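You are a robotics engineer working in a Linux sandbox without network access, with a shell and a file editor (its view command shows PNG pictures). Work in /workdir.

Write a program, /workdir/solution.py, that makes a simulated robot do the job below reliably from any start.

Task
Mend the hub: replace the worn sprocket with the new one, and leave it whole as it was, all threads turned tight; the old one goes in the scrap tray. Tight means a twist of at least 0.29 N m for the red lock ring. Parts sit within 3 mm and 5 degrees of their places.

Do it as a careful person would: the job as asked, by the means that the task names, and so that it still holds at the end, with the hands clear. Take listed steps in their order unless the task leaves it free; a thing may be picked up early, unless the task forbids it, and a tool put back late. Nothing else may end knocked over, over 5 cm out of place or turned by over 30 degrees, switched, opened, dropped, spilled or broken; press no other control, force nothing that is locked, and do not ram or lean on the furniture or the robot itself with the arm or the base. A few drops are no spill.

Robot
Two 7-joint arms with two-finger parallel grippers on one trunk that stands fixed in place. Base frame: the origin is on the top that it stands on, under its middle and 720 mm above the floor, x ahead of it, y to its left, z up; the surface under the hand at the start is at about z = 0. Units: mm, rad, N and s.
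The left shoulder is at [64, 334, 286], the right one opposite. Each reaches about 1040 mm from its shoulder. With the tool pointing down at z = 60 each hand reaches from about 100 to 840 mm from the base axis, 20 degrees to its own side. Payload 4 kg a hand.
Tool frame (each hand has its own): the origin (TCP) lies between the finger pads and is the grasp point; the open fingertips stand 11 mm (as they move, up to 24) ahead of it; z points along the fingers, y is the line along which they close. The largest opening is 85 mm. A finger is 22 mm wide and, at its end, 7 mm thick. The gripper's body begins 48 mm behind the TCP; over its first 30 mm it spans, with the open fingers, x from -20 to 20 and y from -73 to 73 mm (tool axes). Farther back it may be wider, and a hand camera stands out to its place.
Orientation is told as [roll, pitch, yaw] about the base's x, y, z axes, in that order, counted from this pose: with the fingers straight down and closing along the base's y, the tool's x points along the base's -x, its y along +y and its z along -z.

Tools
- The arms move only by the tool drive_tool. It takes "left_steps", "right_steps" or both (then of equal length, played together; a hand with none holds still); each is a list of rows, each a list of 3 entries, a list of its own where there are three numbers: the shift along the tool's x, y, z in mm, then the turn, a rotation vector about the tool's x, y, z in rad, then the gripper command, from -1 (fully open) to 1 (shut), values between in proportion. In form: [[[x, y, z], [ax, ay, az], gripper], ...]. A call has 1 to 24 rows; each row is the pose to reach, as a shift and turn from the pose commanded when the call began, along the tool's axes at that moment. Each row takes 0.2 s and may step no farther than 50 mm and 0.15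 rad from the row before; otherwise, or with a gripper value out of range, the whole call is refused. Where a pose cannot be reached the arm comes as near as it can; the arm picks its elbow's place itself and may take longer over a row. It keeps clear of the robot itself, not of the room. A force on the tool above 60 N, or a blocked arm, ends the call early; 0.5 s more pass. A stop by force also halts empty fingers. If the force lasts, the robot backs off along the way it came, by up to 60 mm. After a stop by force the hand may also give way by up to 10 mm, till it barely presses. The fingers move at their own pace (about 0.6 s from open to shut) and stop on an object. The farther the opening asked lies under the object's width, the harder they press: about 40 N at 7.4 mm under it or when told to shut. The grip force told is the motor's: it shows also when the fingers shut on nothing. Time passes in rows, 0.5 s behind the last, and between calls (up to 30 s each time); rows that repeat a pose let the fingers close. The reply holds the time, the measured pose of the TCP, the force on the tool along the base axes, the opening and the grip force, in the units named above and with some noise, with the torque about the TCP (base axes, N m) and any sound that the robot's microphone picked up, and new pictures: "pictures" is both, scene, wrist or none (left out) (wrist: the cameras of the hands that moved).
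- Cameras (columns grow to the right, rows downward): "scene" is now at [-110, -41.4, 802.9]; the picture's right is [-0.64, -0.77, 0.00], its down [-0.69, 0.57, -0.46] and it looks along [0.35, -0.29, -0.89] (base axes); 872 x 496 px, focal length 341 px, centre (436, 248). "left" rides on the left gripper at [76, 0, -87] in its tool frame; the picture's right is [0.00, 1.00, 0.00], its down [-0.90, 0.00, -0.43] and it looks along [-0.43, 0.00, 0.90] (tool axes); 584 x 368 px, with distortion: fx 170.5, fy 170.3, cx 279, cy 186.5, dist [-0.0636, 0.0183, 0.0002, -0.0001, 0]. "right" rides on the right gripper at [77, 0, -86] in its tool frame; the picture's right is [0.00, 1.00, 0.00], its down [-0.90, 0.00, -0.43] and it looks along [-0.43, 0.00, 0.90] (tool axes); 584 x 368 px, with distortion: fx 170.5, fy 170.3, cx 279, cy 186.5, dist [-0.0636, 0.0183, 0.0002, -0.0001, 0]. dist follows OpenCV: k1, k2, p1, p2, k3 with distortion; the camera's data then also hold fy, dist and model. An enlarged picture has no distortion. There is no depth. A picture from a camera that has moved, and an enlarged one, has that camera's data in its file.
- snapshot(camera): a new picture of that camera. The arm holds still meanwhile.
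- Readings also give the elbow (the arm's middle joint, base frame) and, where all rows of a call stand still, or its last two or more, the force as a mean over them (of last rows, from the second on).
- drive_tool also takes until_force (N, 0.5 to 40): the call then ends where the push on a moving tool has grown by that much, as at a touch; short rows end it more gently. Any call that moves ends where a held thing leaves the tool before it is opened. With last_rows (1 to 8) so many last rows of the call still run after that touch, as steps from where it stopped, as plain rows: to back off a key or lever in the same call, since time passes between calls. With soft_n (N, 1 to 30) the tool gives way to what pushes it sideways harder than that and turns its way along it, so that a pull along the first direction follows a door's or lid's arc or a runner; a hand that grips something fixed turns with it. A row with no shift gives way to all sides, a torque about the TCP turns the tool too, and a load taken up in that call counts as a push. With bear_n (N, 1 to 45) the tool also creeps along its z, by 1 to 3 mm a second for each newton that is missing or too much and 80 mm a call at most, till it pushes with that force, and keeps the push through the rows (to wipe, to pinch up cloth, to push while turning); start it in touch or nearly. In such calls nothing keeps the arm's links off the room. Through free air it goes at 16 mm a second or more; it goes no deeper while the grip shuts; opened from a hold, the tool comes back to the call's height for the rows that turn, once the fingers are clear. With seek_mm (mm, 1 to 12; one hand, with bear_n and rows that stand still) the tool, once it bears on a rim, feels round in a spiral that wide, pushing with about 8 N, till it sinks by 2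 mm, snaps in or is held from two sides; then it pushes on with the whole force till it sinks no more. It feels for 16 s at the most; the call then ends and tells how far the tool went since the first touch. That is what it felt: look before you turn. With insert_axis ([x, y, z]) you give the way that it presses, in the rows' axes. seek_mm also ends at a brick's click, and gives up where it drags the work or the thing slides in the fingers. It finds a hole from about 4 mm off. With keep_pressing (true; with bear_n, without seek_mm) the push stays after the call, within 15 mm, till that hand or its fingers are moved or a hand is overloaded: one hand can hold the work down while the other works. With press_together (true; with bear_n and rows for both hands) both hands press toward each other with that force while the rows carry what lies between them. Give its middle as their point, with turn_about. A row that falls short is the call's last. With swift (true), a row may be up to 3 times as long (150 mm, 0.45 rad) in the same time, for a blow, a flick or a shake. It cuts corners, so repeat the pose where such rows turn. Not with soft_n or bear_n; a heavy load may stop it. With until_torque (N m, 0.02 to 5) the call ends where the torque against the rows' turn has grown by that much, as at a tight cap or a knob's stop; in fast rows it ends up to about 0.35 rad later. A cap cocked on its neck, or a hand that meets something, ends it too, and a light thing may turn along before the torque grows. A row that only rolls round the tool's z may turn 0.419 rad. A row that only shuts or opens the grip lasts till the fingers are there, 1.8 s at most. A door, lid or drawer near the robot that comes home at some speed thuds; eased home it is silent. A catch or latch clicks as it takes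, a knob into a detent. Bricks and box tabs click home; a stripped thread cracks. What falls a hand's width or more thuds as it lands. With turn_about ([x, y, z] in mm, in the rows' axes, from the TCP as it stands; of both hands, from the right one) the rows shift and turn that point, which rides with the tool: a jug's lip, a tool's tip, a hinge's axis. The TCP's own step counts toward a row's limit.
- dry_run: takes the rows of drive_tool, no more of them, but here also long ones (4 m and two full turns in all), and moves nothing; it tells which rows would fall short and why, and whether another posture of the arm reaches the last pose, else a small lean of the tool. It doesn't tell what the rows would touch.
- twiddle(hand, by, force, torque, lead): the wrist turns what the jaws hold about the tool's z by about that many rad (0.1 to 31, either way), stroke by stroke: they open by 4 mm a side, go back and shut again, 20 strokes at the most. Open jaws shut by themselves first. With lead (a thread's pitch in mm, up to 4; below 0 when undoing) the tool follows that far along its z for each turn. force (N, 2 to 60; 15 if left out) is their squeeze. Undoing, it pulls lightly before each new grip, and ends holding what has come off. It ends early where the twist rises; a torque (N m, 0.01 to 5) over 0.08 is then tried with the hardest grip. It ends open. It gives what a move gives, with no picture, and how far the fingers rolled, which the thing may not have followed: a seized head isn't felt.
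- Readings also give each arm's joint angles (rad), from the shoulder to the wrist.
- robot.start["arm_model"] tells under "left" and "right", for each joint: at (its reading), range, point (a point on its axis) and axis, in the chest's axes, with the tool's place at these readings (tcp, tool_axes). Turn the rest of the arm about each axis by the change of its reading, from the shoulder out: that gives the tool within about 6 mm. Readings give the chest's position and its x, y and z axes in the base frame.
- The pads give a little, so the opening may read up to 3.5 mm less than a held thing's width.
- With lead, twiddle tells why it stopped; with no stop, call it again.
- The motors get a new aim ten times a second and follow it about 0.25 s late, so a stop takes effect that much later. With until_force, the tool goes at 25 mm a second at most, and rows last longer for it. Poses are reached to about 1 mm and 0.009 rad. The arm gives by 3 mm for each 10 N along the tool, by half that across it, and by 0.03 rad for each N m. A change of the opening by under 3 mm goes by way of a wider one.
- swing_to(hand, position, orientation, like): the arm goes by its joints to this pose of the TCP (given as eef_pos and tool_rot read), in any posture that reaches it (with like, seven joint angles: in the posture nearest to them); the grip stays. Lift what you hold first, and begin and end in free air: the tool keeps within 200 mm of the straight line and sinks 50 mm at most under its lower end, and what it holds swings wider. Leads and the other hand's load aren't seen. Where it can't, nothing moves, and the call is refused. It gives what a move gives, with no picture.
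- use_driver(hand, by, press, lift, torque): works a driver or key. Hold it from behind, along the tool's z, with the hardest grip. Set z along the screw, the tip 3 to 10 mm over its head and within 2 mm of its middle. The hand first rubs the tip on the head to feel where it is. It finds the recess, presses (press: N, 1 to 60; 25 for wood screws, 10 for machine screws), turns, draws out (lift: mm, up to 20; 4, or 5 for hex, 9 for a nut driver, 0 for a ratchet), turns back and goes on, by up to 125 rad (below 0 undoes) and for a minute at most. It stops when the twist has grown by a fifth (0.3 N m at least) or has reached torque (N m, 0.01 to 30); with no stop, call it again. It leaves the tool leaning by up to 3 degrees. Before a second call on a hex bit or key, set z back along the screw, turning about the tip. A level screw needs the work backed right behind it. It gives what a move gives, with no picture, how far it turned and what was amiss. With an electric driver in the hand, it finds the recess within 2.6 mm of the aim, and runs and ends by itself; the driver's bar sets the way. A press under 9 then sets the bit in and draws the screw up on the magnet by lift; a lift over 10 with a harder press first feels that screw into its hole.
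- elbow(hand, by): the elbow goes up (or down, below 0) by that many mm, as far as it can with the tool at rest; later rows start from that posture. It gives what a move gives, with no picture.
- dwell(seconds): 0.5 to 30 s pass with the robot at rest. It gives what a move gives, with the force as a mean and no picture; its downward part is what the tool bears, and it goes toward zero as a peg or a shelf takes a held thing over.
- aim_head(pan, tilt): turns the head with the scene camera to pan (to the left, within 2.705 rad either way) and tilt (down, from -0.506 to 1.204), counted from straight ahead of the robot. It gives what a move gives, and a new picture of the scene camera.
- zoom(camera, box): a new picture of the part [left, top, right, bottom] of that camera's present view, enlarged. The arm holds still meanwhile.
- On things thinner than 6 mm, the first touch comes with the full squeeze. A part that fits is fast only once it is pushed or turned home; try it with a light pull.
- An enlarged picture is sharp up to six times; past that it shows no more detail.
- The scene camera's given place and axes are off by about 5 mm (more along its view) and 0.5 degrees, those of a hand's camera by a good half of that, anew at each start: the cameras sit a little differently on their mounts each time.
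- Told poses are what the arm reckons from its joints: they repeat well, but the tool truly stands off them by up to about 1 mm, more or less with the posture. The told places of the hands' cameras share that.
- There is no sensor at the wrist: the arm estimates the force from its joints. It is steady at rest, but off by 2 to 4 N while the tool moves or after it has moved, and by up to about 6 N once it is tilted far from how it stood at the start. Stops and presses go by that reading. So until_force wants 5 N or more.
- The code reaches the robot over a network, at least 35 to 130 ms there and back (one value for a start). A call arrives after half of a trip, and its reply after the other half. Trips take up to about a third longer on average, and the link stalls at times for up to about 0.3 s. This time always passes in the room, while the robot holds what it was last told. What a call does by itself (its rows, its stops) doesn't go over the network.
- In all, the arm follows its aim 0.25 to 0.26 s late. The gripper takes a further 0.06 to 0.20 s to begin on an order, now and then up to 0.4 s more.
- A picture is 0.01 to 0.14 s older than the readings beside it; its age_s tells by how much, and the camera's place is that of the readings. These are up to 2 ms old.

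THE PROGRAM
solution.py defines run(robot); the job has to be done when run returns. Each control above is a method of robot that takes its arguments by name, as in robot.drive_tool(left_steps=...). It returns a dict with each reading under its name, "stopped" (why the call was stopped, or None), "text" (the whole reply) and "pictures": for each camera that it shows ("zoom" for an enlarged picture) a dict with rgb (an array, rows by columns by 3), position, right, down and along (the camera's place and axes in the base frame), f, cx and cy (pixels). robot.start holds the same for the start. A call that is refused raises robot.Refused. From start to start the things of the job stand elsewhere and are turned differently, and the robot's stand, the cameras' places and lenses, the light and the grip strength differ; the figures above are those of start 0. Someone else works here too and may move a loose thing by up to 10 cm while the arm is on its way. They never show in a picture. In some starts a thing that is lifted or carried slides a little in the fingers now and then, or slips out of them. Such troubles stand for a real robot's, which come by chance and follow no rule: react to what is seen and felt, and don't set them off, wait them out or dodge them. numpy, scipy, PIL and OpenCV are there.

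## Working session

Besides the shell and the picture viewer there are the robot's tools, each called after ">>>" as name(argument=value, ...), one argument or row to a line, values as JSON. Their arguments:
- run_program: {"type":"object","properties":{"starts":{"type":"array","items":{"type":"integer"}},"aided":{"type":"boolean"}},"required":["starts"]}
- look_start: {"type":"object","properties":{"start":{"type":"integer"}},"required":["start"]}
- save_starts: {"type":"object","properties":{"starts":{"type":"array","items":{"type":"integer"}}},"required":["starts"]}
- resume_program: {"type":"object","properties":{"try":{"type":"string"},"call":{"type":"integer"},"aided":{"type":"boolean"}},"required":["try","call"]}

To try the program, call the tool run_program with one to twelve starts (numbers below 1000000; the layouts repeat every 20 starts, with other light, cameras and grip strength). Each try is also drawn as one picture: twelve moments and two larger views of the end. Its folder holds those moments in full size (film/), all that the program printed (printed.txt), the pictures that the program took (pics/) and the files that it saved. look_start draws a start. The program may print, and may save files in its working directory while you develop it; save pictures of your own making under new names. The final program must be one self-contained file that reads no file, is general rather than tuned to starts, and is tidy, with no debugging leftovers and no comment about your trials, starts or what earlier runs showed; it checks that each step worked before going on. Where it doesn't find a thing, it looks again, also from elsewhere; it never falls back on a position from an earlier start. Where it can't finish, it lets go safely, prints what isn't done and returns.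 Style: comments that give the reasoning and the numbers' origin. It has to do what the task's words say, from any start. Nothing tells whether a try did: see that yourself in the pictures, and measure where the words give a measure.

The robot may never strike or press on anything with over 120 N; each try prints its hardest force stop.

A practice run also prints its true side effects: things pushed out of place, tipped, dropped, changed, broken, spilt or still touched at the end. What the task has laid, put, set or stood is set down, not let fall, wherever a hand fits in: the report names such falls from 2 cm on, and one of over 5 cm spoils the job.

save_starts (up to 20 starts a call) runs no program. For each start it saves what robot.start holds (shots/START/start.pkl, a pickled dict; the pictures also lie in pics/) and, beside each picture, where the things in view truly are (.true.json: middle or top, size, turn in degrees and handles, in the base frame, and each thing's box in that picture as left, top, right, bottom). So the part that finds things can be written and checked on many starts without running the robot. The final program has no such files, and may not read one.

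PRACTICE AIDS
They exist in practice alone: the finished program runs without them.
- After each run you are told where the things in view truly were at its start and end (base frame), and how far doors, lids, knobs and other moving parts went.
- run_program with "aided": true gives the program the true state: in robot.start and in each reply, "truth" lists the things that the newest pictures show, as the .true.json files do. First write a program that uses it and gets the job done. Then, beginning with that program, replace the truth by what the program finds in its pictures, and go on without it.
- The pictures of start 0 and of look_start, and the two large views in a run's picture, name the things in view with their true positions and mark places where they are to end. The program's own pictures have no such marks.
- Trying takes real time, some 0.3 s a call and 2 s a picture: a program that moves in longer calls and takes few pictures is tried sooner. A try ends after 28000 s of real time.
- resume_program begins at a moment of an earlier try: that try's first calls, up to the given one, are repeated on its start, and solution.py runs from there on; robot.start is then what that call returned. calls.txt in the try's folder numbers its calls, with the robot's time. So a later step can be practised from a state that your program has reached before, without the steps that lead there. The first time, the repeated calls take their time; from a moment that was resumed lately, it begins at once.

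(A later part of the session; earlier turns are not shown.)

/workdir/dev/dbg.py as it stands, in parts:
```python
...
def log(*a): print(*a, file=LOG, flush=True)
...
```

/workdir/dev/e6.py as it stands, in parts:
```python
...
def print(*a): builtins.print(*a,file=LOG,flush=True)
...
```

View /workdir/runs/034_start337/film.png

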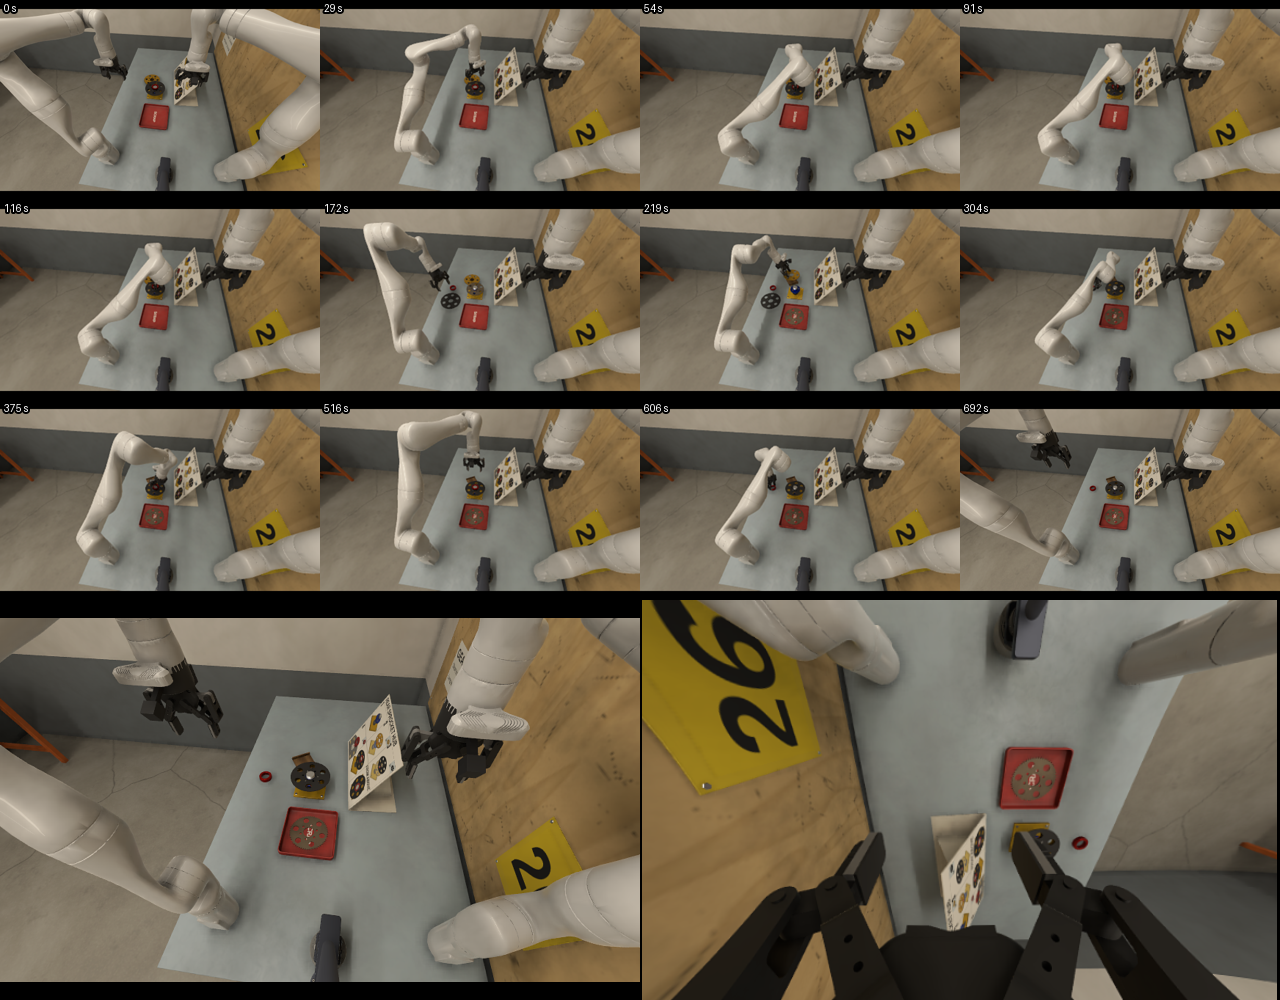

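```bash
cd /workdir/runs/034_start337; cat ../../dev/dbg.py; ls; awk '/FLIP/{f=1} f' log.txt | cut -c1-220 | head -150
```

```text
LOG = open('log.txt', 'w')
np.set_printoptions(precision=2, suppress=True, linewidth=200)
def log(*a): print(*a, file=LOG, flush=True)
def show(at): return '%s yaw %.1f tilt %s' % (at[:3, 3].round(1), math.degrees(yaw_of(at)), np.degrees(at[:2, 2]).round(1))
def trace(self, control, arguments, reply):
    self.count = getattr(self, 'count', 0) + 1
    h, s = self.hand or 'left', self.state
    if control in ('drive_tool', 'swing_to'):
        log('   #%d %.1f' % (self.count, s['time']), control[:5], len(arguments.get(h + '_steps', [])), h[0], s[h + '_eef_pos'], s[h + '_tool_rot'], 'F', s[h + '_force'],
            'Tz', s[h + '_wrist_torque'][2], 'w', s[h + '_gripper_width'], s[h + '_gripper_force'], np.round(s[h + '_joint angles'], 2) if control == 'swing_to' or len(arguments.get(h + '_steps', [])) > 8 else '',
            (reply.get('stopped') or '')[:90], [x for x in reply['text'].split('\n') if 'sound' in x or 'micro' in x or 'hear' in x] or '')
    elif control == 'dry_run' and 'short' in reply['text']: log('   #%d dry' % self.count, reply['text'][:200])
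    elif control in ('zoom', 'snapshot', 'aim_head'): log('   #%d' % self.count, control, arguments.get('camera'))
def truth(self, part, found):
    for t in self.state.get('truth') or []:
        if part.name in t['name'] and 'centre' in t:
            return 'ERR %s yaw %.1f true tilt %s' % ((apply(found, np.array([0, 0, -part.height / 2])) - t['centre']).round(1), math.degrees(wrap(yaw_of(found) - math.radians(t['yaw']), part.period)) if part.period else 0, t['tilt'])
    return ''
_trace = trace
def trace(self, control, arguments, reply):
    _trace(self, control, arguments, reply)
    if self.state['time'] > LIMIT: raise RuntimeError('watchdog')
LIMIT = 1500
calls.txt
film
film.png
log.txt
pics
printed.txt
solution.py
FLIP
travel [626.99 355.18 160.  ] (0, True, 160.0) [-0.47  0.76  0.    1.63 -1.08  1.05  2.25]
   #152 260.4 drive 1 l [613.9, 163.7, 159.2] [0.003, 0.522, 1.051] F [-0.1, 1.7, -1.3] Tz -0.02 w 83.2 0.1   
   #153 263.1 swing 0 l [627.1, 355.9, 159.7] [-0.004, 0.873, 2.093] F [0.4, 1.2, -3.8] Tz -0.08 w 83.2 0.0 [-0.46  0.76  0.02  1.64 -1.09  1.06  2.26]  
   #154 264.0 drive 1 l [627.4, 354.1, 159.8] [-0.005, 0.871, 2.091] F [0.4, 2.5, -3.4] Tz -0.11 w 83.2 0.1   
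   #155 265.2 drive 2 l [627.2, 354.5, 159.9] [0.007, 0.867, 2.1] F [0.0, 2.6, -3.3] Tz -0.05 w 66.4 0.0   
   #156 266.9 drive 4 l [626.4, 354.1, 63.3] [0.0, 0.872, 2.091] F [0.3, 2.1, -1.9] Tz -0.17 w 66.4 0.0   
   #157 zoom left
  fit lock ring [632.  346.6  15.4] yaw 0.0 tilt [ 0.6 -1.2] share 0.67 rival 0.00
measure left lock ring [631.9 346.6  16. ] yaw 0.0 tilt [0. 0.] 
   #158 268.2 drive 2 l [627.2, 353.6, 29.2] [0.0, 0.874, 2.091] F [-0.7, 2.3, -3.1] Tz -0.03 w 66.4 0.1   
   #159 269.4 drive 3 l [627.0, 353.6, 23.5] [0.002, 0.872, 2.093] F [0.0, 2.3, -0.6] Tz -0.02 w 65.9 0.0   
   #160 271.4 drive 2 l [627.3, 353.7, 23.9] [0.0, 0.872, 2.093] F [-0.9, 2.7, -1.3] Tz 0.03 w 55.2 31.6   
width lock ring 55.2
   #161 276.9 drive 24 l [636.3, 336.6, 61.2] [0.0, -0.358, 2.093] F [1.4, 2.2, -0.7] Tz 0.03 w 54.5 29.8 [ 0.42  1.1   0.69  1.06 -0.3   1.31  1.16]  
   #162 278.7 drive 6 l [639.8, 332.2, 57.9] [0.0, -0.7, 2.094] F [1.1, 0.6, -0.4] Tz -0.13 w 54.5 29.1   
   #163 281.1 drive 9 l [639.2, 332.5, 35.3] [0.0, -0.698, 2.094] F [0.5, 1.2, 0.5] Tz -0.13 w 54.5 29.9 [ 0.44  1.37  0.75  0.65 -0.17  1.66  1.  ]  
   #164 282.4 drive 2 l [639.2, 332.4, 35.3] [0.0, -0.698, 2.094] F [0.6, 1.3, 1.0] Tz -0.12 w 66.4 0.0   
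   #165 288.1 drive 24 l [625.8, 356.5, 38.9] [0.0, 0.649, 2.089] F [-0.7, 1.2, -2.6] Tz -0.05 w 66.4 0.0 [-0.38  0.91 -0.    1.63 -1.    0.79  2.23]  
   #166 289.5 drive 4 l [623.1, 360.0, 40.1] [0.002, 0.869, 2.095] F [0.7, 3.3, -2.8] Tz -0.29 w 66.4 0.0   
   #167 290.6 drive 2 l [622.8, 360.1, 34.7] [0.002, 0.869, 2.096] F [0.3, 2.4, 0.3] Tz -0.05 w 66.4 0.0   
   #168 292.4 drive 2 l [622.8, 360.1, 34.9] [0.002, 0.869, 2.096] F [0.1, 2.5, -0.2] Tz -0.07 w 54.5 31.6   
width lock ring 54.5
   #169 297.8 drive 24 l [632.4, 344.1, 66.0] [0.0, -0.424, 2.091] F [0.5, 2.2, -1.4] Tz -0.16 w 54.0 30.9 [ 0.41  1.11  0.67  1.03 -0.23  1.35  1.12]  
   #170 299.5 drive 5 l [634.9, 340.8, 64.9] [0.0, -0.696, 2.093] F [1.7, 1.2, -1.5] Tz -0.09 w 54.0 31.7   
   #171 303.5 drive 17 l [634.7, 340.4, 24.7] [0.002, -0.7, 2.091] F [0.7, -0.3, 2.6] Tz -0.19 w 54.0 31.4 [ 0.43  1.36  0.7   0.7  -0.13  1.61  0.99]  
   #172 304.8 drive 2 l [634.4, 340.5, 23.3] [0.002, -0.7, 2.091] F [1.4, 1.0, -0.5] Tz -0.07 w 66.4 0.1   
   #173 306.4 drive 5 l [635.0, 340.2, 68.5] [0.0, -0.698, 2.091] F [0.4, 2.5, -1.7] Tz -0.2 w 66.4 0.1   
   #174 zoom left
  fit lock ring [630.8 346.6  15.5] yaw 0.0 tilt [-0.4  0.6] share 0.55 rival 0.00
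measure left lock ring [631.3 345.8  16. ] yaw 0.0 tilt [0. 0.] 
FLIPPED
take lock ring left [631.3 345.8  25. ] yaw -150.0 tilt [0. 0.] 0.0 1
travel [631.25 345.79 160.  ] (0, True, 160.0) [-0.03  0.74  0.    1.25  0.    1.15  2.65]
   #175 308.0 drive 3 l [635.0, 339.9, 159.6] [0.002, -0.698, 2.091] F [1.1, 1.4, -1.4] Tz -0.23 w 66.4 0.0   
   #176 313.2 swing 0 l [630.8, 346.2, 160.5] [0.0, 0.0, 0.529] F [-0.4, 2.5, -2.3] Tz -0.19 w 66.4 0.0 [-0.05  0.74 -0.04  1.25  0.03  1.16  2.62]  
   #177 314.1 drive 1 l [632.3, 345.1, 159.0] [0.0, 0.002, 0.52] F [-0.8, 2.3, -1.0] Tz -0.18 w 66.4 0.0   
   #178 315.1 drive 2 l [632.3, 345.2, 159.3] [0.0, 0.0, 0.52] F [-0.6, 2.3, -0.7] Tz -0.15 w 66.4 0.0   
   #179 zoom left
  fit lock ring [631.2 346.6  14.7] yaw 0.1 tilt [1.6 0.7] share 0.65 rival 0.00
measure left lock ring [630.8 346.4  16. ] yaw 0.1 tilt [0. 0.] 
   #180 316.9 drive 4 l [631.3, 345.9, 54.6] [0.0, 0.0, 0.52] F [-1.2, 0.8, -0.1] Tz -0.18 w 66.4 0.0   
   #181 zoom left
  fit lock ring [631.4 346.8  13.6] yaw -0.0 tilt [1.7 0.9] share 0.63 rival 0.00
measure left lock ring [630.  346.1  16. ] yaw -0.0 tilt [0. 0.] 
   #182 318.2 drive 2 l [630.7, 345.7, 38.3] [0.0, 0.002, 0.52] F [-0.7, 0.2, 1.4] Tz -0.08 w 66.4 0.1   
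   #183 319.6 drive 4 l [630.1, 345.6, 24.5] [0.0, 0.002, 0.52] F [-0.7, 0.5, 1.1] Tz -0.07 w 66.4 0.1   
   #184 321.4 drive 2 l [630.1, 345.6, 24.5] [-0.002, 0.002, 0.52] F [-0.7, -0.2, 1.1] Tz -0.06 w 54.0 31.8   
width lock ring 54.0
way hub [600.4 139.4  93. ] yaw -0.0 tilt [0. 0.] 7.424430696314487e-05
   #186 324.7 drive 8 l [630.3, 345.3, 64.0] [-0.002, 0.0, 0.511] F [1.5, 0.9, -1.9] Tz -0.11 w 0.0 25.6  stopped in row 8 (left hand): the held thing left the tool; the commanded pose is now the  
TROUBLE stopped in row 8 (left hand): the held thing left the tool; the commanded pose is now the measured one
   #187 326.4 drive 2 l [630.3, 345.2, 64.0] [-0.002, 0.002, 0.511] F [1.3, 0.7, -1.6] Tz -0.12 w 79.2 0.0   
   #188 330.8 drive 10 l [630.5, 345.6, 160.2] [-0.002, 0.0, 0.511] F [0.3, -0.3, -0.9] Tz -0.27 w 79.2 0.1 [-0.07  0.74 -0.07  1.25  0.05  1.16  2.62]  
   #189 331.7 drive 1 l [630.4, 345.6, 160.1] [-0.002, 0.002, 0.511] F [0.1, -0.3, -0.8] Tz -0.26 w 79.2 0.0   
   #190 zoom left
  fit lock ring [621.1 337.2  44.2] yaw -1.5 tilt [-18.2  -7.2] share 0.25 rival 0.00
   #191 snapshot left
   #192 zoom left
  fit lock ring [631.4 348.3  14.6] yaw -0.0 tilt [1.5 0.6] share 0.63 rival 0.00
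measure left lock ring [631.  348.1  16. ] yaw -0.0 tilt [0. 0.] 
take lock ring left [631.  348.1  25. ] yaw -120.5 tilt [0. 0.] 0.0 1
travel [631.   348.07 160.  ] (0, True, 160.0) [-0.03  0.74  0.    1.25  0.    1.15  2.14]
   #193 335.3 swing 0 l [630.9, 348.2, 159.7] [0.0, 0.002, 1.038] F [-0.1, 0.4, -0.2] Tz -0.22 w 79.2 0.1 [-0.03  0.74  0.    1.25 -0.    1.16  2.14]  
   #194 336.1 drive 1 l [630.9, 348.3, 159.8] [0.0, 0.002, 1.037] F [-0.2, 0.1, 0.0] Tz -0.22 w 79.2 0.1   
   #195 337.4 drive 2 l [630.9, 348.3, 159.7] [0.0, 0.002, 1.037] F [0.0, 0.4, -0.4] Tz -0.21 w 66.4 0.0   
   #196 zoom left
  fit lock ring [631.5 348.   14.6] yaw -0.7 tilt [1.  1.4] share 0.58 rival 0.00
measure left lock ring [631.3 347.6  16. ] yaw -0.7 tilt [0. 0.] 
   #197 339.1 drive 4 l [631.5, 347.2, 54.9] [0.0, 0.002, 1.039] F [0.0, 2.6, -0.4] Tz -0.22 w 66.4 0.1   
   #198 zoom left
  fit lock ring [631.6 348.2  14. ] yaw -0.6 tilt [1.  1.8] share 0.64 rival 0.00
measure left lock ring [631.  347.1  16. ] yaw -0.6 tilt [0. 0.] 
   #199 340.3 drive 2 l [631.6, 347.3, 38.8] [0.0, 0.002, 1.037] F [-0.2, 1.8, 0.7] Tz -0.27 w 66.4 0.0   
   #200 341.8 drive 4 l [631.0, 347.3, 24.8] [0.0, 0.002, 1.037] F [0.9, 2.2, 1.2] Tz -0.23 w 66.4 0.1   
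   #201 343.2 drive 2 l [631.4, 347.3, 25.9] [0.0, 0.002, 1.037] F [1.8, 1.8, 1.8] Tz -0.28 w 54.5 32.0   
width lock ring 54.5
way hub [600.4 139.4  93. ] yaw -0.0 tilt [0. 0.] 0.0012758850538226562
   #203 345.8 drive 9 l [631.5, 347.4, 66.5] [-0.002, 0.002, 1.037] F [-0.7, 1.0, -2.2] Tz -0.29 w 54.5 31.2 [-0.05  0.86 -0.02  1.34  0.02  0.94  2.12]  
   #204 zoom left
  fit lock ring [632.9 348.5  52.4] yaw -0.5 tilt [-1.5 -2.1] share 0.52 rival 0.00
load lock ring [632.9 348.5  52.4] yaw -0.5 tilt [-1.5 -2.1] slid [ 1.8   1.41 -4.23  2.16 -1.36 -0.03] 
   #205 349.3 drive 13 l [599.7, 138.6, 128.0] [0.004, 0.044, 1.049] F [-1.1, 3.2, -1.2] Tz -0.29 w 54.5 31.6 [ 0.3   0.79 -0.02  1.27 -0.03  1.1   1.79]  
   #206 zoom left
  fit lock ring [602.4 141.9 110.7] yaw -0.1 tilt [-0.6  0.1] share 0.51 rival 0.00
load lock ring [602.4 141.9 110.7] yaw -0.1 tilt [-0.6  0.1] slid [ 1.75  2.61 -3.1  -0.35 -0.67  0.  ] 
   #207 zoom left
aim chain guard [ 0.2  -0.76] share 0.60
   #208 350.6 drive 1 l [598.0, 134.6, 120.2] [0.016, 0.042, 1.047] F [0.0, 2.9, -0.3] Tz -0.19 w 54.5 31.4   
   #209 352.5 drive 6 l [598.6, 135.1, 108.5] [0.014, 0.04, 1.049] F [-0.9, 3.4, 2.0] Tz -0.1 w 54.5 31.7   
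down [601.2 138.6  91.2] yaw 0.1 tilt [-0.3 -0.3] over goal -1.8
   #210 353.8 drive 2 l [598.2, 135.2, 106.9] [0.021, 0.046, 1.049] F [-0.2, 3.0, 0.5] Tz -0.14 w 66.4 0.1   
   #211 355.0 drive 3 l [598.2, 135.5, 125.4] [0.019, 0.046, 1.049] F [-1.5, 1.6, -2.1] Tz -0.18 w 66.4 0.1   
   #212 356.1 drive 2 l [598.4, 135.2, 170.2] [0.016, 0.044, 1.047] F [-0.8, 1.5, -2.1] Tz -0.22 w 66.4 0.1   
   #213 zoom left
  fit lock ring [596.6 131.3  94.3] yaw 0.3 tilt [ -4.4 -10.2] share 0.58 rival 0.00
measure left lock ring [596.6 131.3  94.3] yaw 0.3 tilt [ -4.4 -10.2] 
TROUBLE the lock ring does not lie right at the hub
   #214 357.8 drive 2 l [598.5, 135.0, 170.0] [0.016, 0.045, 1.047] F [-1.3, 1.7, -1.4] Tz -0.24 w 79.7 0.0   
   #215 358.7 drive 1 l [598.5, 135.0, 170.0] [0.016, 0.045, 1.047] F [-1.3, 1.6, -1.7] Tz -0.24 w 79.7 0.1   
   #216 359.5 drive 1 l [598.5, 135.0, 170.0] [0.016, 0.045, 1.047] F [-1.3, 1.4, -1.4] Tz -0.23 w 79.7 0.0   
   #217 zoom left
  fit lock ring [596.6 131.3  94.2] yaw -0.7 tilt [ -3.9 -10.4] share 0.61 rival 0.00
measure left lock ring [596.6 131.3  94.2] yaw -0.7 tilt [ -3.9 -10.4] 
take lock ring left [596.  129.6 103. ] yaw 29.1 tilt [ 3.9 10.4] 0.0 1
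travel [595.98 129.62 260.  ] (0, True, 260.0) [ 0.46  0.76  0.    1.24  0.21  1.18 -1.06]
   #218 361.1 drive 3 l [597.9, 134.9, 260.3] [0.014, 0.045, 1.047] F [0.1, 0.9, -0.9] Tz -0.2 w 79.7 0.1   
   #219 369.9 swing 0 l [596.0, 129.9, 259.6] [-0.13, 0.146, -2.639] F [0.5, 1.9, -0.6] Tz -0.24 w 79.7 0.0 [ 0.47  0.68  0.03  1.04  0.18  1.44 -0.99]  
   #220 371.1 drive 3 l [596.6, 128.7, 160.9] [-0.127, 0.154, -2.63] F [0.4, 0.2, -1.6] Tz -0.19 w 79.7 0.2   
   #221 372.4 drive 2 l [596.1, 129.2, 160.2] [-0.122, 0.152, -2.63] F [0.7, 0.7, -1.7] Tz -0.14 w 66.4 0.0   
   #222 zoom left
  fit lock ring [596.6 131.2  92.1] yaw -2.1 tilt [ -9.5 -16. ] share 0.61 rival 0.00
measure left lock ring [596.6 131.2  92.1] yaw -2.1 tilt [ -9.5 -16. ] 
   #223 373.6 drive 2 l [596.1, 127.8, 131.1] [-0.166, 0.286, -2.653] F [0.0, 0.1, 1.3] Tz -0.26 w 66.4 0.1   
   #224 zoom left
  fit lock ring [596.5 130.9  92.7] yaw -3.0 tilt [-11.6 -16.5] share 0.49 rival 0.00
measure left lock ring [596.5 130.9  92.7] yaw -3.0 tilt [-11.6 -16.5] 
   #225 374.9 drive 2 l [594.7, 128.2, 114.8] [-0.161, 0.327, -2.66] F [0.8, 1.2, 1.5] Tz -0.29 w 66.4 0.1   
   #226 376.4 drive 4 l [595.5, 127.9, 101.3] [-0.161, 0.327, -2.658] F [-1.0, 0.8, 1.3] Tz -0.17 w 66.4 0.0   
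   #227 378.1 drive 2 l [595.2, 128.0, 101.6] [-0.162, 0.325, -2.658] F [-1.8, 0.7, 0.8] Tz -0.21 w 54.0 32.0   
width lock ring 54.0
way hub [600.4 139.4  93. ] yaw -0.0 tilt [0. 0.] 0.007807978746645915
   #229 383.7 drive 24 l [597.5, 130.4, 122.3] [-0.01, 0.03, -2.653] F [0.3, 1.2, -1.2] Tz -0.17 w 54.0 31.8 [ 0.32  0.78 -0.1   1.3   0.12  1.05 -0.93]  
   #230 384.8 drive 2 l [597.7, 129.8, 123.3] [0.004, 0.005, -2.653] F [-0.2, 2.2, -0.9] Tz -0.15 w 54.0 31.8   
   #231 zoom left
  fit lock ring [596.8 128.5 113.8] yaw -2.6 tilt [ 2.8 -0.3] share 0.53 rival 0.00
load lock ring [596.8 128.5 113.8] yaw -2.6 tilt [ 2.8 -0.3] slid [-0.29 -1.48 -0.08  0.26  3.12  0.01] 
   #232 387.9 drive 11 l [601.5, 140.0, 123.7] [0.035, 0.049, -2.607] F [-1.1, 0.8, -1.3] Tz -0.19 w 54.0 31.7 [ 0.29  0.75 -0.1   1.36  0.1   0.98 -0.95]  
   #233 zoom left
  fit lock ring [601.  138.2 113.3] yaw 0.1 tilt [ 0.2 -0.5] share 0.52 rival 0.00
load lock ring [601.  138.2 113.3] yaw 0.1 tilt [ 0.2 -0.5] slid [-0.18 -0.43 -0.84  0.58  0.45  0.  ] 
   #234 zoom left
aim chain guard [ 0.35 -0.37] share 0.63
   #235 389.2 drive 1 l [601.5, 139.8, 114.2] [0.046, 0.054, -2.608] F [-0.6, 1.1, -1.6] Tz -0.04 w 54.0 32.0   
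   #236 391.1 drive 6 l [601.7, 140.6, 104.2] [0.044, 0.054, -2.608] F [-1.9, 2.3, 5.2] Tz -0.08 w 54.0 31.7   
down [601.3 138.7  93.8] yaw 0.0 tilt [-0.3 -0.2] over goal 0.8
   #237 393.0 drive 2 l [601.4, 140.7, 103.9] [0.045, 0.054, -2.608] F [-0.1, 1.3, 0.6] Tz -0.11 w 66.4 0.1   
   #238 394.3 drive 3 l [601.4, 140.6, 118.7] [0.045, 0.054, -2.608] F [1.1, 1.4, -2.9] Tz -0.22 w 66.4 0.0   
   #239 395.3 drive 2 l [601.2, 140.6, 164.1] [0.045, 0.054, -2.608] F [0.4, 0.2, -1.0] Tz -0.17 w 66.4 0.0   
   #240 zoom left
  fit lock ring [599.5 140.   85.9] yaw 0.1 tilt [-5.6  1.6] share 0.61 rival 0.00
measure left lock ring [599.5 140.   85.9] yaw 0.1 tilt [-5.6  1.6] 
TROUBLE the lock ring does not lie right at the hub
   #241 396.8 drive 2 l [601.4, 140.6, 163.8] [0.045, 0.054, -2.608] F [0.4, 0.7, -0.1] Tz -0.16 w 79.7 0.0   
   #242 397.6 drive 1 l [601.4, 140.6, 163.8] [0.045, 0.054, -2.608] F [0.4, 0.7, 0.1] Tz -0.17 w 79.7 0.0   
travel [337.38 345.73 476.88] (0, True, 160.0) [-1.55  0.32 -2.03  1.38  0.3   1.9   2.75]
   #243 403.9 swing 0 l [503.6, 256.2, 342.2] [0.112, 0.227, 1.878] F [-0.5, 1.7, -2.1] Tz -0.19 w 79.7 0.1 [-0.59  0.52 -1.    1.32  0.18  1.47  0.93]  
   #244 409.9 swing 0 l [337.4, 346.0, 476.9] [-0.002, -0.003, -0.001] F [-0.4, 1.8, -0.3] Tz -0.2 w 79.7 0.0 [-1.42  0.35 -1.93  1.35  0.35  1.9   2.73]  
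   #245 410.8 drive 1 l [337.5, 346.1, 476.8] [-0.002, -0.002, 0.0] F [-0.6, 1.8, -0.3] Tz -0.2 w 79.7 0.2   
   #246 snapshot scene
```

```bash
cd /workdir/runs/034_start337; awk '/FLIP/{f=1} f' log.txt | cut -c1-200 | tail -n +150 | grep -vE '^   #[0-9]+ [0-9.]+ (drive|swing)' | head -150; echo ......; tail -32 log.txt | cut -c1-200
```

```text
   #246 snapshot scene
   #247 zoom scene
  fit lock ring [613.8 142.2  71.4] yaw -0.1 tilt [2.9 1.2] share 0.75 rival 0.00
measure scene lock ring [599.4 139.6  87. ] yaw -0.1 tilt [0. 0.] 
travel [600.4  139.42 160.  ] (0, True, 160.0) [0.34 0.74 0.   1.24 0.   1.16 2.28]
   #253 zoom left
  fit chain guard [600.2 139.   71.2] yaw 0.1 tilt [-0.1  0. ] share 0.69 rival 0.43
measure left chain guard [600.3 139.1  71. ] yaw 0.1 tilt [0. 0.] 
width lock ring 54.0
width lock ring 56.0
width lock ring 55.2
width lock ring 55.6
width lock ring 56.0
width lock ring 51.9
way bench [631.1 347.8  16. ] yaw 0.0 tilt [0. 0.] 0.639555952673716
   #286 zoom left
  fit lock ring [599.3 150.1 112.1] yaw 0.4 tilt [  3.2 -10.2] share 0.26 rival 0.00
TROUBLE the lock ring is not seen in the fingers
   #290 zoom left
  fit lock ring [593.1 149.8 110. ] yaw 1.1 tilt [-6.5 12.9] share 0.22 rival 0.00
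   #291 snapshot left
   #292 zoom left
  fit lock ring [600.3 138.1  84.6] yaw -4.0 tilt [ 1.5 -1.7] share 0.55 rival 0.00
measure left lock ring [600.1 139.3  87. ] yaw -4.0 tilt [0. 0.] 
travel [600.4  139.42 260.  ] (0, True, 260.0) [ 0.09  0.79 -0.5   1.24  0.37  1.2   2.55]
   #299 zoom left
  fit chain guard [600.5 139.3  70.9] yaw 0.8 tilt [-0.1 -0. ] share 0.68 rival 0.42
measure left chain guard [600.4 139.3  71. ] yaw 0.8 tilt [0. 0.] 
width lock ring 56.0
width lock ring 55.2
width lock ring 55.6
width lock ring 56.0
width lock ring 54.5
width lock ring 56.0
way bench [631.1 347.8  16. ] yaw 0.0 tilt [0. 0.] 0.639555952673716
   #332 zoom left
  fit lock ring [601.3 138.4 106.7] yaw -0.1 tilt [-0.7 -1.9] share 0.54 rival 0.00
load lock ring [601.3 138.4 106.7] yaw -0.1 tilt [-0.7 -1.9] slid [ 0.07 -1.44 -7.12  1.94 -0.43 -0.01] 
   #334 zoom left
  fit lock ring [632.5 347.6  55.7] yaw -0.3 tilt [-0.5  0.2] share 0.57 rival 0.00
load lock ring [632.5 347.6  55.7] yaw -0.3 tilt [-0.5  0.2] slid [ 0.16 -0.06 -0.35 -0.27 -0.16  0.  ] 
down [632.9 347.8  14.2] yaw -0.2 tilt [-0.4 -0. ] over goal -1.8
   #340 zoom left
  fit lock ring [632.8 348.1  14. ] yaw 0.0 tilt [-0.7 -1.9] share 0.56 rival 0.00
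measure left lock ring [633.2 349.   16. ] yaw 0.0 tilt [0. 0.] 
travel [628.59 356.92 260.  ] (0, True, 260.0) [-0.48  0.77  0.    1.62 -1.08  1.05  2.24]
   #346 zoom left
  fit lock ring [633.5 348.6  15.8] yaw -0.0 tilt [2. 1.] share 0.71 rival 0.00
measure left lock ring [633.5 348.6  16. ] yaw -0.0 tilt [0. 0.] 
width lock ring 54.7
TROUBLE stopped in row 10 (left hand): the held thing left the tool; the commanded pose is now the measured one
   #354 zoom left
  fit lock ring [629.8 348.3  15.6] yaw 0.0 tilt [-0.6  1.6] share 0.84 rival 0.00
measure left lock ring [629.8 348.2  16. ] yaw 0.0 tilt [0. 0.] 
take lock ring left [629.8 348.2  25. ] yaw -60.0 tilt [0. 0.] 0.0 1
travel [629.84 348.25 160.  ] (0, True, 160.0) [-0.03  0.74  0.    1.25  0.    1.15  1.08]
   #358 zoom left
  fit lock ring [629.2 351.4   8.7] yaw 0.2 tilt [-1.1  2.3] share 0.54 rival 0.00
measure left lock ring [629.2 351.4   8.7] yaw 0.2 tilt [-1.1  2.3] 
   #360 zoom left
  fit lock ring [629.6 348.8  13.4] yaw 0.0 tilt [-1.1  1.7] share 0.66 rival 0.00
measure left lock ring [630.3 347.5  16. ] yaw 0.0 tilt [0. 0.] 
width lock ring 54.0
way hub [600.4 139.4  93. ] yaw -0.0 tilt [0. 0.] 0.01408013144609947
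TROUBLE stopped in row 8 (left hand): the held thing left the tool; the commanded pose is now the measured one
travel [337.38 345.73 476.88] (0, True, 160.0) [-1.55  0.32 -2.03  1.38  0.3   1.9   2.75]
   #371 snapshot scene
   #372 zoom scene
  fit lock ring [645.6 352.9  -3.5] yaw -0.1 tilt [3.2 1.1] share 0.75 rival 0.00
measure scene lock ring [645.6 352.9  -3.5] yaw -0.1 tilt [3.2 1.1] 
   #373 zoom scene
  fit lock ring [645.  352.7  -2.7] yaw -0.1 tilt [3.4 1.1] share 0.76 rival 0.00
measure scene lock ring [628.6 345.   16. ] yaw -0.1 tilt [0. 0.] 
take lock ring left [628.6 345.   25. ] yaw -30.0 tilt [0. 0.] 0.0 1
travel [628.55 345.   160.  ] (0, True, 160.0) [-0.03  0.73  0.    1.26  0.    1.15  0.55]
   #378 zoom left
  fit lock ring [624.9 350.9  -0.2] yaw -0.0 tilt [ 6.9 -4.4] share 0.61 rival 0.00
measure left lock ring [624.9 350.9  -0.2] yaw -0.0 tilt [ 6.9 -4.4] 
   #379 snapshot left
   #380 zoom left
  fit lock ring [625.5 350.8   1.6] yaw 0.3 tilt [ 5.4 -4.7] share 0.61 rival 0.00
measure left lock ring [625.5 350.8   1.6] yaw 0.3 tilt [ 5.4 -4.7] 
   #381 zoom left
  fit lock ring [625.3 351.    1.8] yaw -1.4 tilt [ 3.6 -2.7] share 0.56 rival 0.00
measure left lock ring [625.3 351.    1.8] yaw -1.4 tilt [ 3.6 -2.7] 
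   #382 zoom left
  fit lock ring [625.4 350.9   1. ] yaw -0.4 tilt [ 6.2 -4.5] share 0.63 rival 0.00
measure left lock ring [625.4 350.9   1. ] yaw -0.4 tilt [ 6.2 -4.5] 
   #383 zoom left
  fit lock ring [623.8 352.    0.4] yaw -0.1 tilt [-1.1  0.2] share 0.59 rival 0.00
measure left lock ring [623.8 352.    0.4] yaw -0.1 tilt [-1.1  0.2] 
TROUBLE the lock ring is not in sight
travel [337.38 345.73 476.88] (0, True, 160.0) [-1.55  0.32 -2.03  1.38  0.3   1.9   2.75]
......
   #373 zoom scene
  fit lock ring [645.  352.7  -2.7] yaw -0.1 tilt [3.4 1.1] share 0.76 rival 0.00
measure scene lock ring [628.6 345.   16. ] yaw -0.1 tilt [0. 0.] 
take lock ring left [628.6 345.   25. ] yaw -30.0 tilt [0. 0.] 0.0 1
travel [628.55 345.   160.  ] (0, True, 160.0) [-0.03  0.73  0.    1.26  0.    1.15  0.55]
   #374 672.7 swing 0 l [513.2, 336.2, 329.0] [-0.005, 0.262, 1.319] F [-1.6, 2.3, 0.0] Tz -0.12 w 79.9 0.0 [-0.7   0.57 -0.95  1.28  0.19  1.52  1.64]  
   #375 676.7 swing 0 l [627.9, 345.2, 159.6] [0.002, 0.0, 2.613] F [-1.4, 0.8, 0.2] Tz -0.2 w 79.7 0.0 [-0.04  0.74 -0.02  1.26  0.02  1.15  0.55]  
   #376 677.6 drive 1 l [629.7, 344.3, 160.1] [0.002, 0.0, 2.622] F [-0.8, 0.8, -0.5] Tz -0.24 w 79.7 0.1   
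   #377 679.0 drive 2 l [629.7, 344.4, 159.9] [0.002, 0.0, 2.622] F [-1.0, 0.6, -0.1] Tz -0.25 w 65.9 0.1   
   #378 zoom left
  fit lock ring [624.9 350.9  -0.2] yaw -0.0 tilt [ 6.9 -4.4] share 0.61 rival 0.00
measure left lock ring [624.9 350.9  -0.2] yaw -0.0 tilt [ 6.9 -4.4] 
   #379 snapshot left
   #380 zoom left
  fit lock ring [625.5 350.8   1.6] yaw 0.3 tilt [ 5.4 -4.7] share 0.61 rival 0.00
measure left lock ring [625.5 350.8   1.6] yaw 0.3 tilt [ 5.4 -4.7] 
   #381 zoom left
  fit lock ring [625.3 351.    1.8] yaw -1.4 tilt [ 3.6 -2.7] share 0.56 rival 0.00
measure left lock ring [625.3 351.    1.8] yaw -1.4 tilt [ 3.6 -2.7] 
   #382 zoom left
  fit lock ring [625.4 350.9   1. ] yaw -0.4 tilt [ 6.2 -4.5] share 0.63 rival 0.00
measure left lock ring [625.4 350.9   1. ] yaw -0.4 tilt [ 6.2 -4.5] 
   #383 zoom left
  fit lock ring [623.8 352.    0.4] yaw -0.1 tilt [-1.1  0.2] share 0.59 rival 0.00
measure left lock ring [623.8 352.    0.4] yaw -0.1 tilt [-1.1  0.2] 
TROUBLE the lock ring is not in sight
   #384 682.3 drive 2 l [629.7, 344.4, 159.9] [0.002, 0.0, 2.622] F [-0.4, 0.8, -0.5] Tz -0.23 w 79.7 0.1   
   #385 683.2 drive 1 l [629.7, 344.4, 159.9] [0.002, 0.0, 2.622] F [-0.7, 0.7, -0.6] Tz -0.25 w 79.7 0.0   
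travel [337.38 345.73 476.88] (0, True, 160.0) [-1.55  0.32 -2.03  1.38  0.3   1.9   2.75]
   #386 687.2 swing 0 l [506.6, 338.9, 342.6] [-0.035, 0.283, 1.332] F [-0.1, 1.1, -1.8] Tz -0.28 w 79.9 0.1 [-0.76  0.54 -0.98  1.29  0.16  1.52  1.66]  
   #387 691.2 swing 0 l [337.5, 345.7, 477.3] [-0.002, -0.002, 0.002] F [0.8, -0.4, -1.0] Tz -0.31 w 79.9 0.1 [-1.42  0.35 -1.92  1.35  0.35  1.9   2.74]  
   #388 692.1 drive 1 l [337.7, 345.5, 476.0] [0.0, -0.002, 0.002] F [0.3, -0.1, 0.1] Tz -0.26 w 79.7 0.1   
```

```bash
cd /workdir/runs/034_start337/pics; ls | tail -24; python3 - <<'E'
from PIL import Image
import glob
names=[sorted(glob.glob(f'{n}_*.png'))[0] for n in ('179','196','358','378','286','213')]
ims=[Image.open(n).convert('RGB') for n in names]
w,h=ims[0].size
S=Image.new('RGB',(w*2,h*3))
for i,im in enumerate(ims): S.paste(im.resize((w,h)),((i%2)*w,(i//2)*h))
S.save('/tmp/s.png'); print(names,S.size)
E
```

```text
400_zoom.json
400_zoom.png
404_zoom.json
404_zoom.png
406_zoom.json
406_zoom.png
417_scene.json
417_scene.png
418_zoom.json
418_zoom.png
419_zoom.json
419_zoom.png
424_zoom.json
424_zoom.png
425_left.json
425_left.png
426_zoom.json
426_zoom.png
427_zoom.json
427_zoom.png
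428_zoom.json
428_zoom.png
429_zoom.json
429_zoom.pngTraceback (most recent call last):
  File "<stdin>", line 3, in <module>
IndexError: list index out of range
```

View /tmp/s.png

```text
The path /tmp/s.png does not exist. Please provide a valid path.
```

```bash
cd /workdir/runs/034_start337/pics; ls *_zoom.png | tr '\n' ' '; python3 - <<'E'
from PIL import Image
import glob
z=sorted(glob.glob('*_zoom.png'))
names=['404_zoom.png','406_zoom.png','424_zoom.png','426_zoom.png', z[-17], z[-19]]
ims=[Image.open(n).convert('RGB') for n in names]
w,h=ims[0].size
S=Image.new('RGB',(w*2,h*3))
for i,im in enumerate(ims): S.paste(im.resize((w,h)),((i%2)*w,(i//2)*h))
S.save('/tmp/s.png'); print(names,S.size)
E
```

```text
003_zoom.png 005_zoom.png 007_zoom.png 013_zoom.png 014_zoom.png 016_zoom.png 019_zoom.png 028_zoom.png 073_zoom.png 076_zoom.png 083_zoom.png 089_zoom.png 091_zoom.png 098_zoom.png 100_zoom.png 107_zoom.png 113_zoom.png 115_zoom.png 122_zoom.png 125_zoom.png 126_zoom.png 132_zoom.png 138_zoom.png 140_zoom.png 147_zoom.png 149_zoom.png 150_zoom.png 157_zoom.png 162_zoom.png 164_zoom.png 171_zoom.png 173_zoom.png 174_zoom.png 181_zoom.png 187_zoom.png 207_zoom.png 212_zoom.png 214_zoom.png 224_zoom.png 226_zoom.png 231_zoom.png 233_zoom.png 239_zoom.png 241_zoom.png 242_zoom.png 249_zoom.png 253_zoom.png 258_zoom.png 260_zoom.png 268_zoom.png 270_zoom.png 271_zoom.png 278_zoom.png 285_zoom.png 291_zoom.png 327_zoom.png 331_zoom.png 333_zoom.png 341_zoom.png 376_zoom.png 378_zoom.png 385_zoom.png 391_zoom.png 400_zoom.png 404_zoom.png 406_zoom.png 418_zoom.png 419_zoom.png 424_zoom.png 426_zoom.png 427_zoom.png 428_zoom.png 429_zoom.png ['404_zoom.png', '406_zoom.png', '424_zoom.png', '426_zoom.png', '331_zoom.png', '291_zoom.png'] (1168, 1116)
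```

View /tmp/s.png

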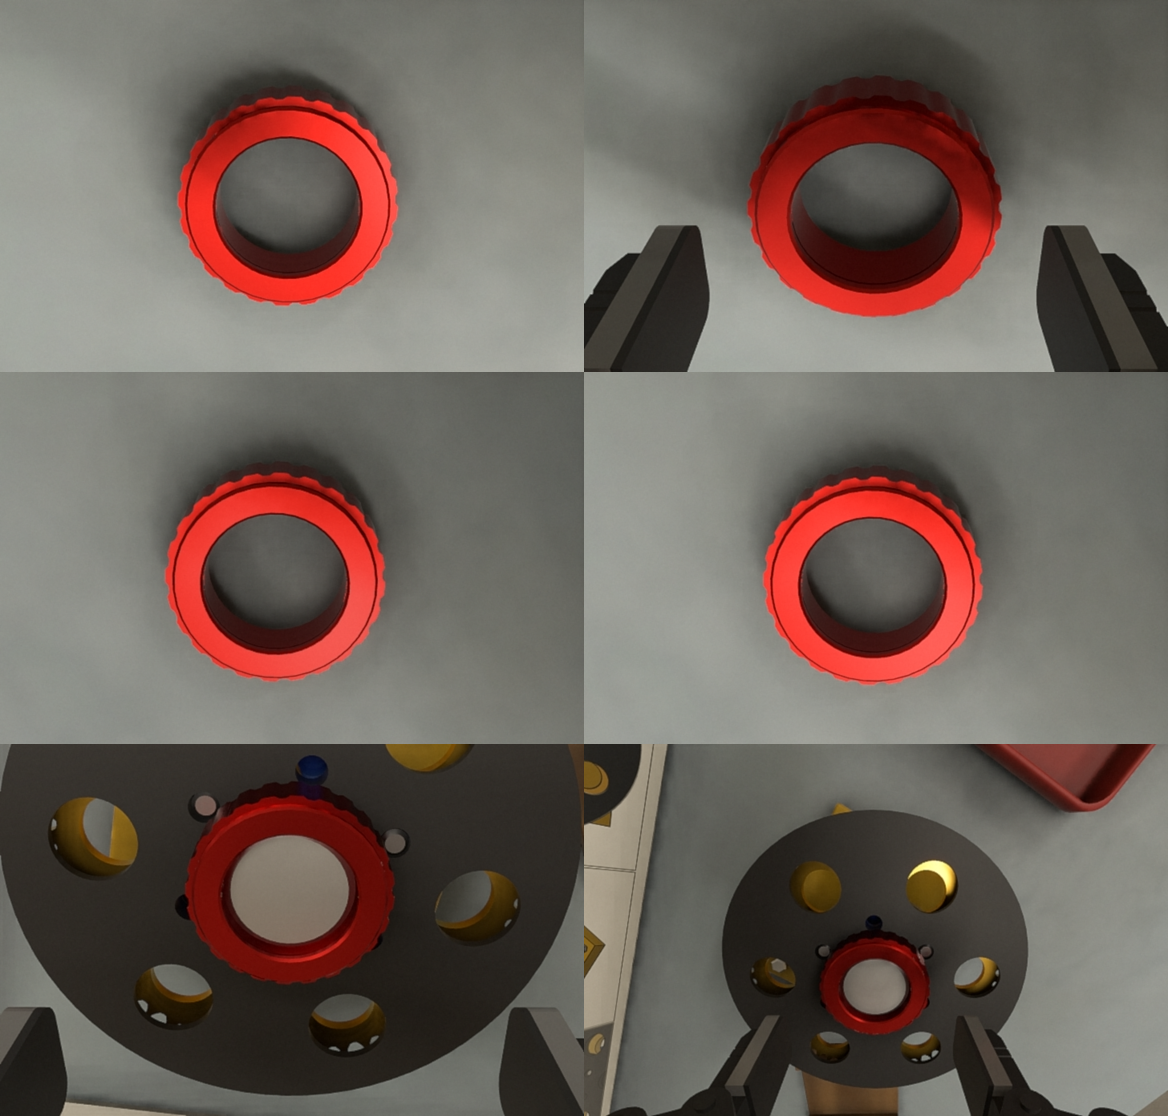

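```bash
cd /workdir/runs; ls -d 0*/ | sed 's/_.*//' | uniq -c | tr '\n' ' '; echo; du -sh . ; python3 - <<'E'
import re,glob,numpy as np
zs=[]
for f in sorted(glob.glob('/workdir/runs/0[23]*/log.txt')):
    L=open(f).read().split('\n')
    for i,l in enumerate(L):
        m=re.match(r'  fit lock ring \[\s*(\S+)\s+(\S+)\s+(\S+)\s*\] yaw \S+ tilt \[\s*(\S+)\s+(\S+)\s*\] share (\S+)',l)
        if m and i+1<len(L) and L[i+1].startswith(('measure left','measure right')):
            x,y,z,a,b,s=map(float,m.groups())
            if z<24 and s>0.4: zs.append((z,np.hypot(a,b),s,f.split('/')[-2]))
z=np.array([v[0] for v in zs]); t=np.array([v[1] for v in zs])
print(len(z), np.percentile(z,[0,1,5,25,50,75,95,100]), np.percentile(t,[50,90,95,99,100]))
for v in zs:
    if v[0]<11.5 or v[1]>5: print(np.round(v[:3],2),v[3])
E
grep -n 'DBG' /workdir/dev/src/*.py | cut -c1-200; ls /workdir/dev; cat /workdir/runs/034_start337/pics/424_zoom.json | head -c 900
```

```text
      1 002       1 003       1 004       1 005       1 006       1 007       4 008       6 009      10 010      10 011       4 012      12 013      12 014       1 015       1 016      12 019      12 020       1 021       1 022       1 023      12 024      12 025      12 026       1 027       1 028      12 029      12 030      12 031      12 032      12 033       8 034 
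4.1G	.
580 [-0.4    0.379  7.345 14.2   14.7   15.    15.6   23.   ] [ 0.72111026  3.35603433  7.17888695 27.75206016 31.04400103]
[11.2   8.42  0.45] 024_start243
[11.5  10.15  0.5 ] 024_start246
[9.   9.01 0.47] 024_start247
[9.9  9.96 0.42] 024_start257
[9.6  8.2  0.45] 024_start258
[7.4  9.82 0.44] 024_start258
[10.1   7.78  0.46] 024_start265
[13.1  24.82  0.43] 025_start22
[13.9  27.6   0.43] 025_start22
[14.3  28.64  0.43] 025_start22
[14.1  28.32  0.44] 025_start22
[13.2  26.82  0.46] 025_start22
[14.1  28.36  0.44] 025_start22
[14.5  28.78  0.43] 025_start22
[10.6  11.94  0.44] 025_start24
[10.1   7.12  0.44] 025_start25
[11.1   5.39  0.43] 025_start25
[12.4   6.28  0.46] 025_start26
[7.9  8.36 0.46] 025_start30
[14.8  30.09  0.43] 025_start30
[15.5  31.04  0.44] 025_start30
[11.3   5.23  0.48] 025_start35
[0.3  1.41 0.62] 026_start22
[11.2   2.71  0.64] 026_start22
[1.5  4.02 0.56] 026_start23
[7.8  1.33 0.58] 026_start23
[0.8  6.15 0.64] 026_start23
[5.8  7.78 0.59] 026_start23
[-0.    1.34  0.6 ] 026_start23
[5.5  6.28 0.58] 026_start23
[0.9  5.97 0.65] 026_start23
[-0.4   1.08  0.6 ] 026_start23
[5.8  7.62 0.58] 026_start23
[0.3  1.66 0.57] 026_start23
[3.7  5.9  0.57] 026_start23
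[5.4  6.31 0.59] 026_start23
[0.6  1.91 0.64] 026_start23
[6.3  8.28 0.58] 026_start24
[5.8  6.98 0.59] 026_start25
[9.5  3.83 0.56] 026_start25
[16.3   8.1   0.54] 026_start30
[5.9  0.71 0.64] 026_start30
[ 5.3  27.18  0.62] 026_start30
[11.7   6.26  0.55] 026_start30
[14.   13.25  0.63] 029_start22
[22.8  24.26  0.58] 029_start24
[23.   24.3   0.53] 029_start24
[6.1  6.1  0.54] 034_start333
[5.7  7.16 0.59] 034_start333
[14.7   5.3   0.62] 034_start333
[5.9  5.81 0.56] 034_start333
[10.9   1.46  0.6 ] 034_start334
[8.7  2.55 0.54] 034_start337
[-0.2   8.18  0.61] 034_start337
[1.6  7.16 0.61] 034_start337
[1.8  4.5  0.56] 034_start337
[1.   7.66 0.63] 034_start337
[0.4  1.12 0.59] 034_start337
[5.6  7.56 0.55] 034_start338
[0.3  1.58 0.59] 034_start338
[8.8  2.83 0.55] 034_start338
[5.8  5.62 0.59] 034_start338
[7.9  1.36 0.58] 034_start338
[1.1  2.78 0.56] 034_start339
[10.4   0.64  0.53] 034_start339
/workdir/dev/src/p2.py:165:    log('  fit', part.name, show(at), 'share %.2f' % share, 'rival %.2f' % (fit(view, rival, at, ALL, 8.0)[1] if rival else 0))  #DBG
/workdir/dev/src/p5.py:22:            log('REFUSED', control, refusal)  #DBG
/workdir/dev/src/p5.py:25:        trace(self, control, arguments, reply)  #DBG
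/workdir/dev/src/p5.py:100:            log('travel', forward(self.hand, stations[-1])[2], kind, goal)  #DBG
/workdir/dev/src/p5.py:110:            log('TRAVEL FAILED')  #DBG
/workdir/dev/src/p5.py:167:        log('measure', camera, part.name, show(found), truth(self, part, found))  #DBG
/workdir/dev/src/p5.py:228:            log('calibrate', hand, six(mount) * [1, 1, 1, 57, 57, 57], show(flat), truth(self, part, flat))  #DBG
/workdir/dev/src/p6.py:88:        log('width', part.name, width)  #DBG
/workdir/dev/src/p6.py:103:            log('take', part.name, hand, show(self.at[part] @ grip), swivel, flip)  #DBG
/workdir/dev/src/p6.py:134:        log('load', part.name, show(found), 'slid', six(inverse(expected) @ self.at[part]) * [1, 1, 1, 57, 57, 57], truth(self, part, found))  #DBG
/workdir/dev/src/p6.py:149:                    log('way', place, show(ways[n, -2]), costs[n])  #DBG
/workdir/dev/src/p6.py:157:        log('aim', mark.name, found[:2, 3] - self.hub[:2, 3], 'share %.2f' % share)  #DBG
/workdir/dev/src/p6.py:182:            log('down', show(self.at[part]), 'over goal %.1f' % (self.at[part][2, 3] - goal[2, 3]))  #DBG
/workdir/dev/src/p6.py:286:        log('twists', offset, np.round(twists, 2))  #DBG
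/workdir/dev/src/p6.py:378:        log('dragged', part.name, pull)  #DBG
/workdir/dev/src/p6.py:398:                log('TROUBLE', trouble)  #DBG
/workdir/dev/src/p6.py:399:                print('trouble at %.0f s:' % self.state['time'], trouble)  #DBG
/workdir/dev/src/p6.py:419:            log('STEP', steps[0][0])  #DBG
/workdir/dev/src/p6.py:427:    print('time %.0f' % job.state['time'])  #DBG
a1.py
build.sh
dbg.py
dragt.py
drop.py
e1.py
e2.py
e3.py
e4.py
e5.py
e6.py
e7.py
ed.py
final_v2.py
final_v5.py
flip.py
g.py
k0.py
k1.py
kin.py
lib.py
lint.py
mk.sh
mounts.pkl
src
src_v1
src_v2
src_v3
src_v4
src_v5
sum.sh
t1.py
t10.py
t11.py
t12.py
t13.py
t14.py
t15.py
t16.py
t17.py
t18.py
t19.py
t2.py
t20.py
t21.py
t22.py
t23.py
t24.py
t25.py
t26.py
t3.py
t3f.py
t4.py
t5.py
t6.py
t7.py
t8.py
t9.py
u.py
view.py
x1.py
x2.py
x3.py
{"position": [696.2, 306.0, 247.0], "right": [-0.4974, -0.8675, 0.0008], "down": [-0.7832, 0.4495, 0.4296], "along": [-0.3729, 0.2131, -0.9031], "f": 943.9, "cx": 298.7, "cy": 310.7, "age_s": 0.04}
```

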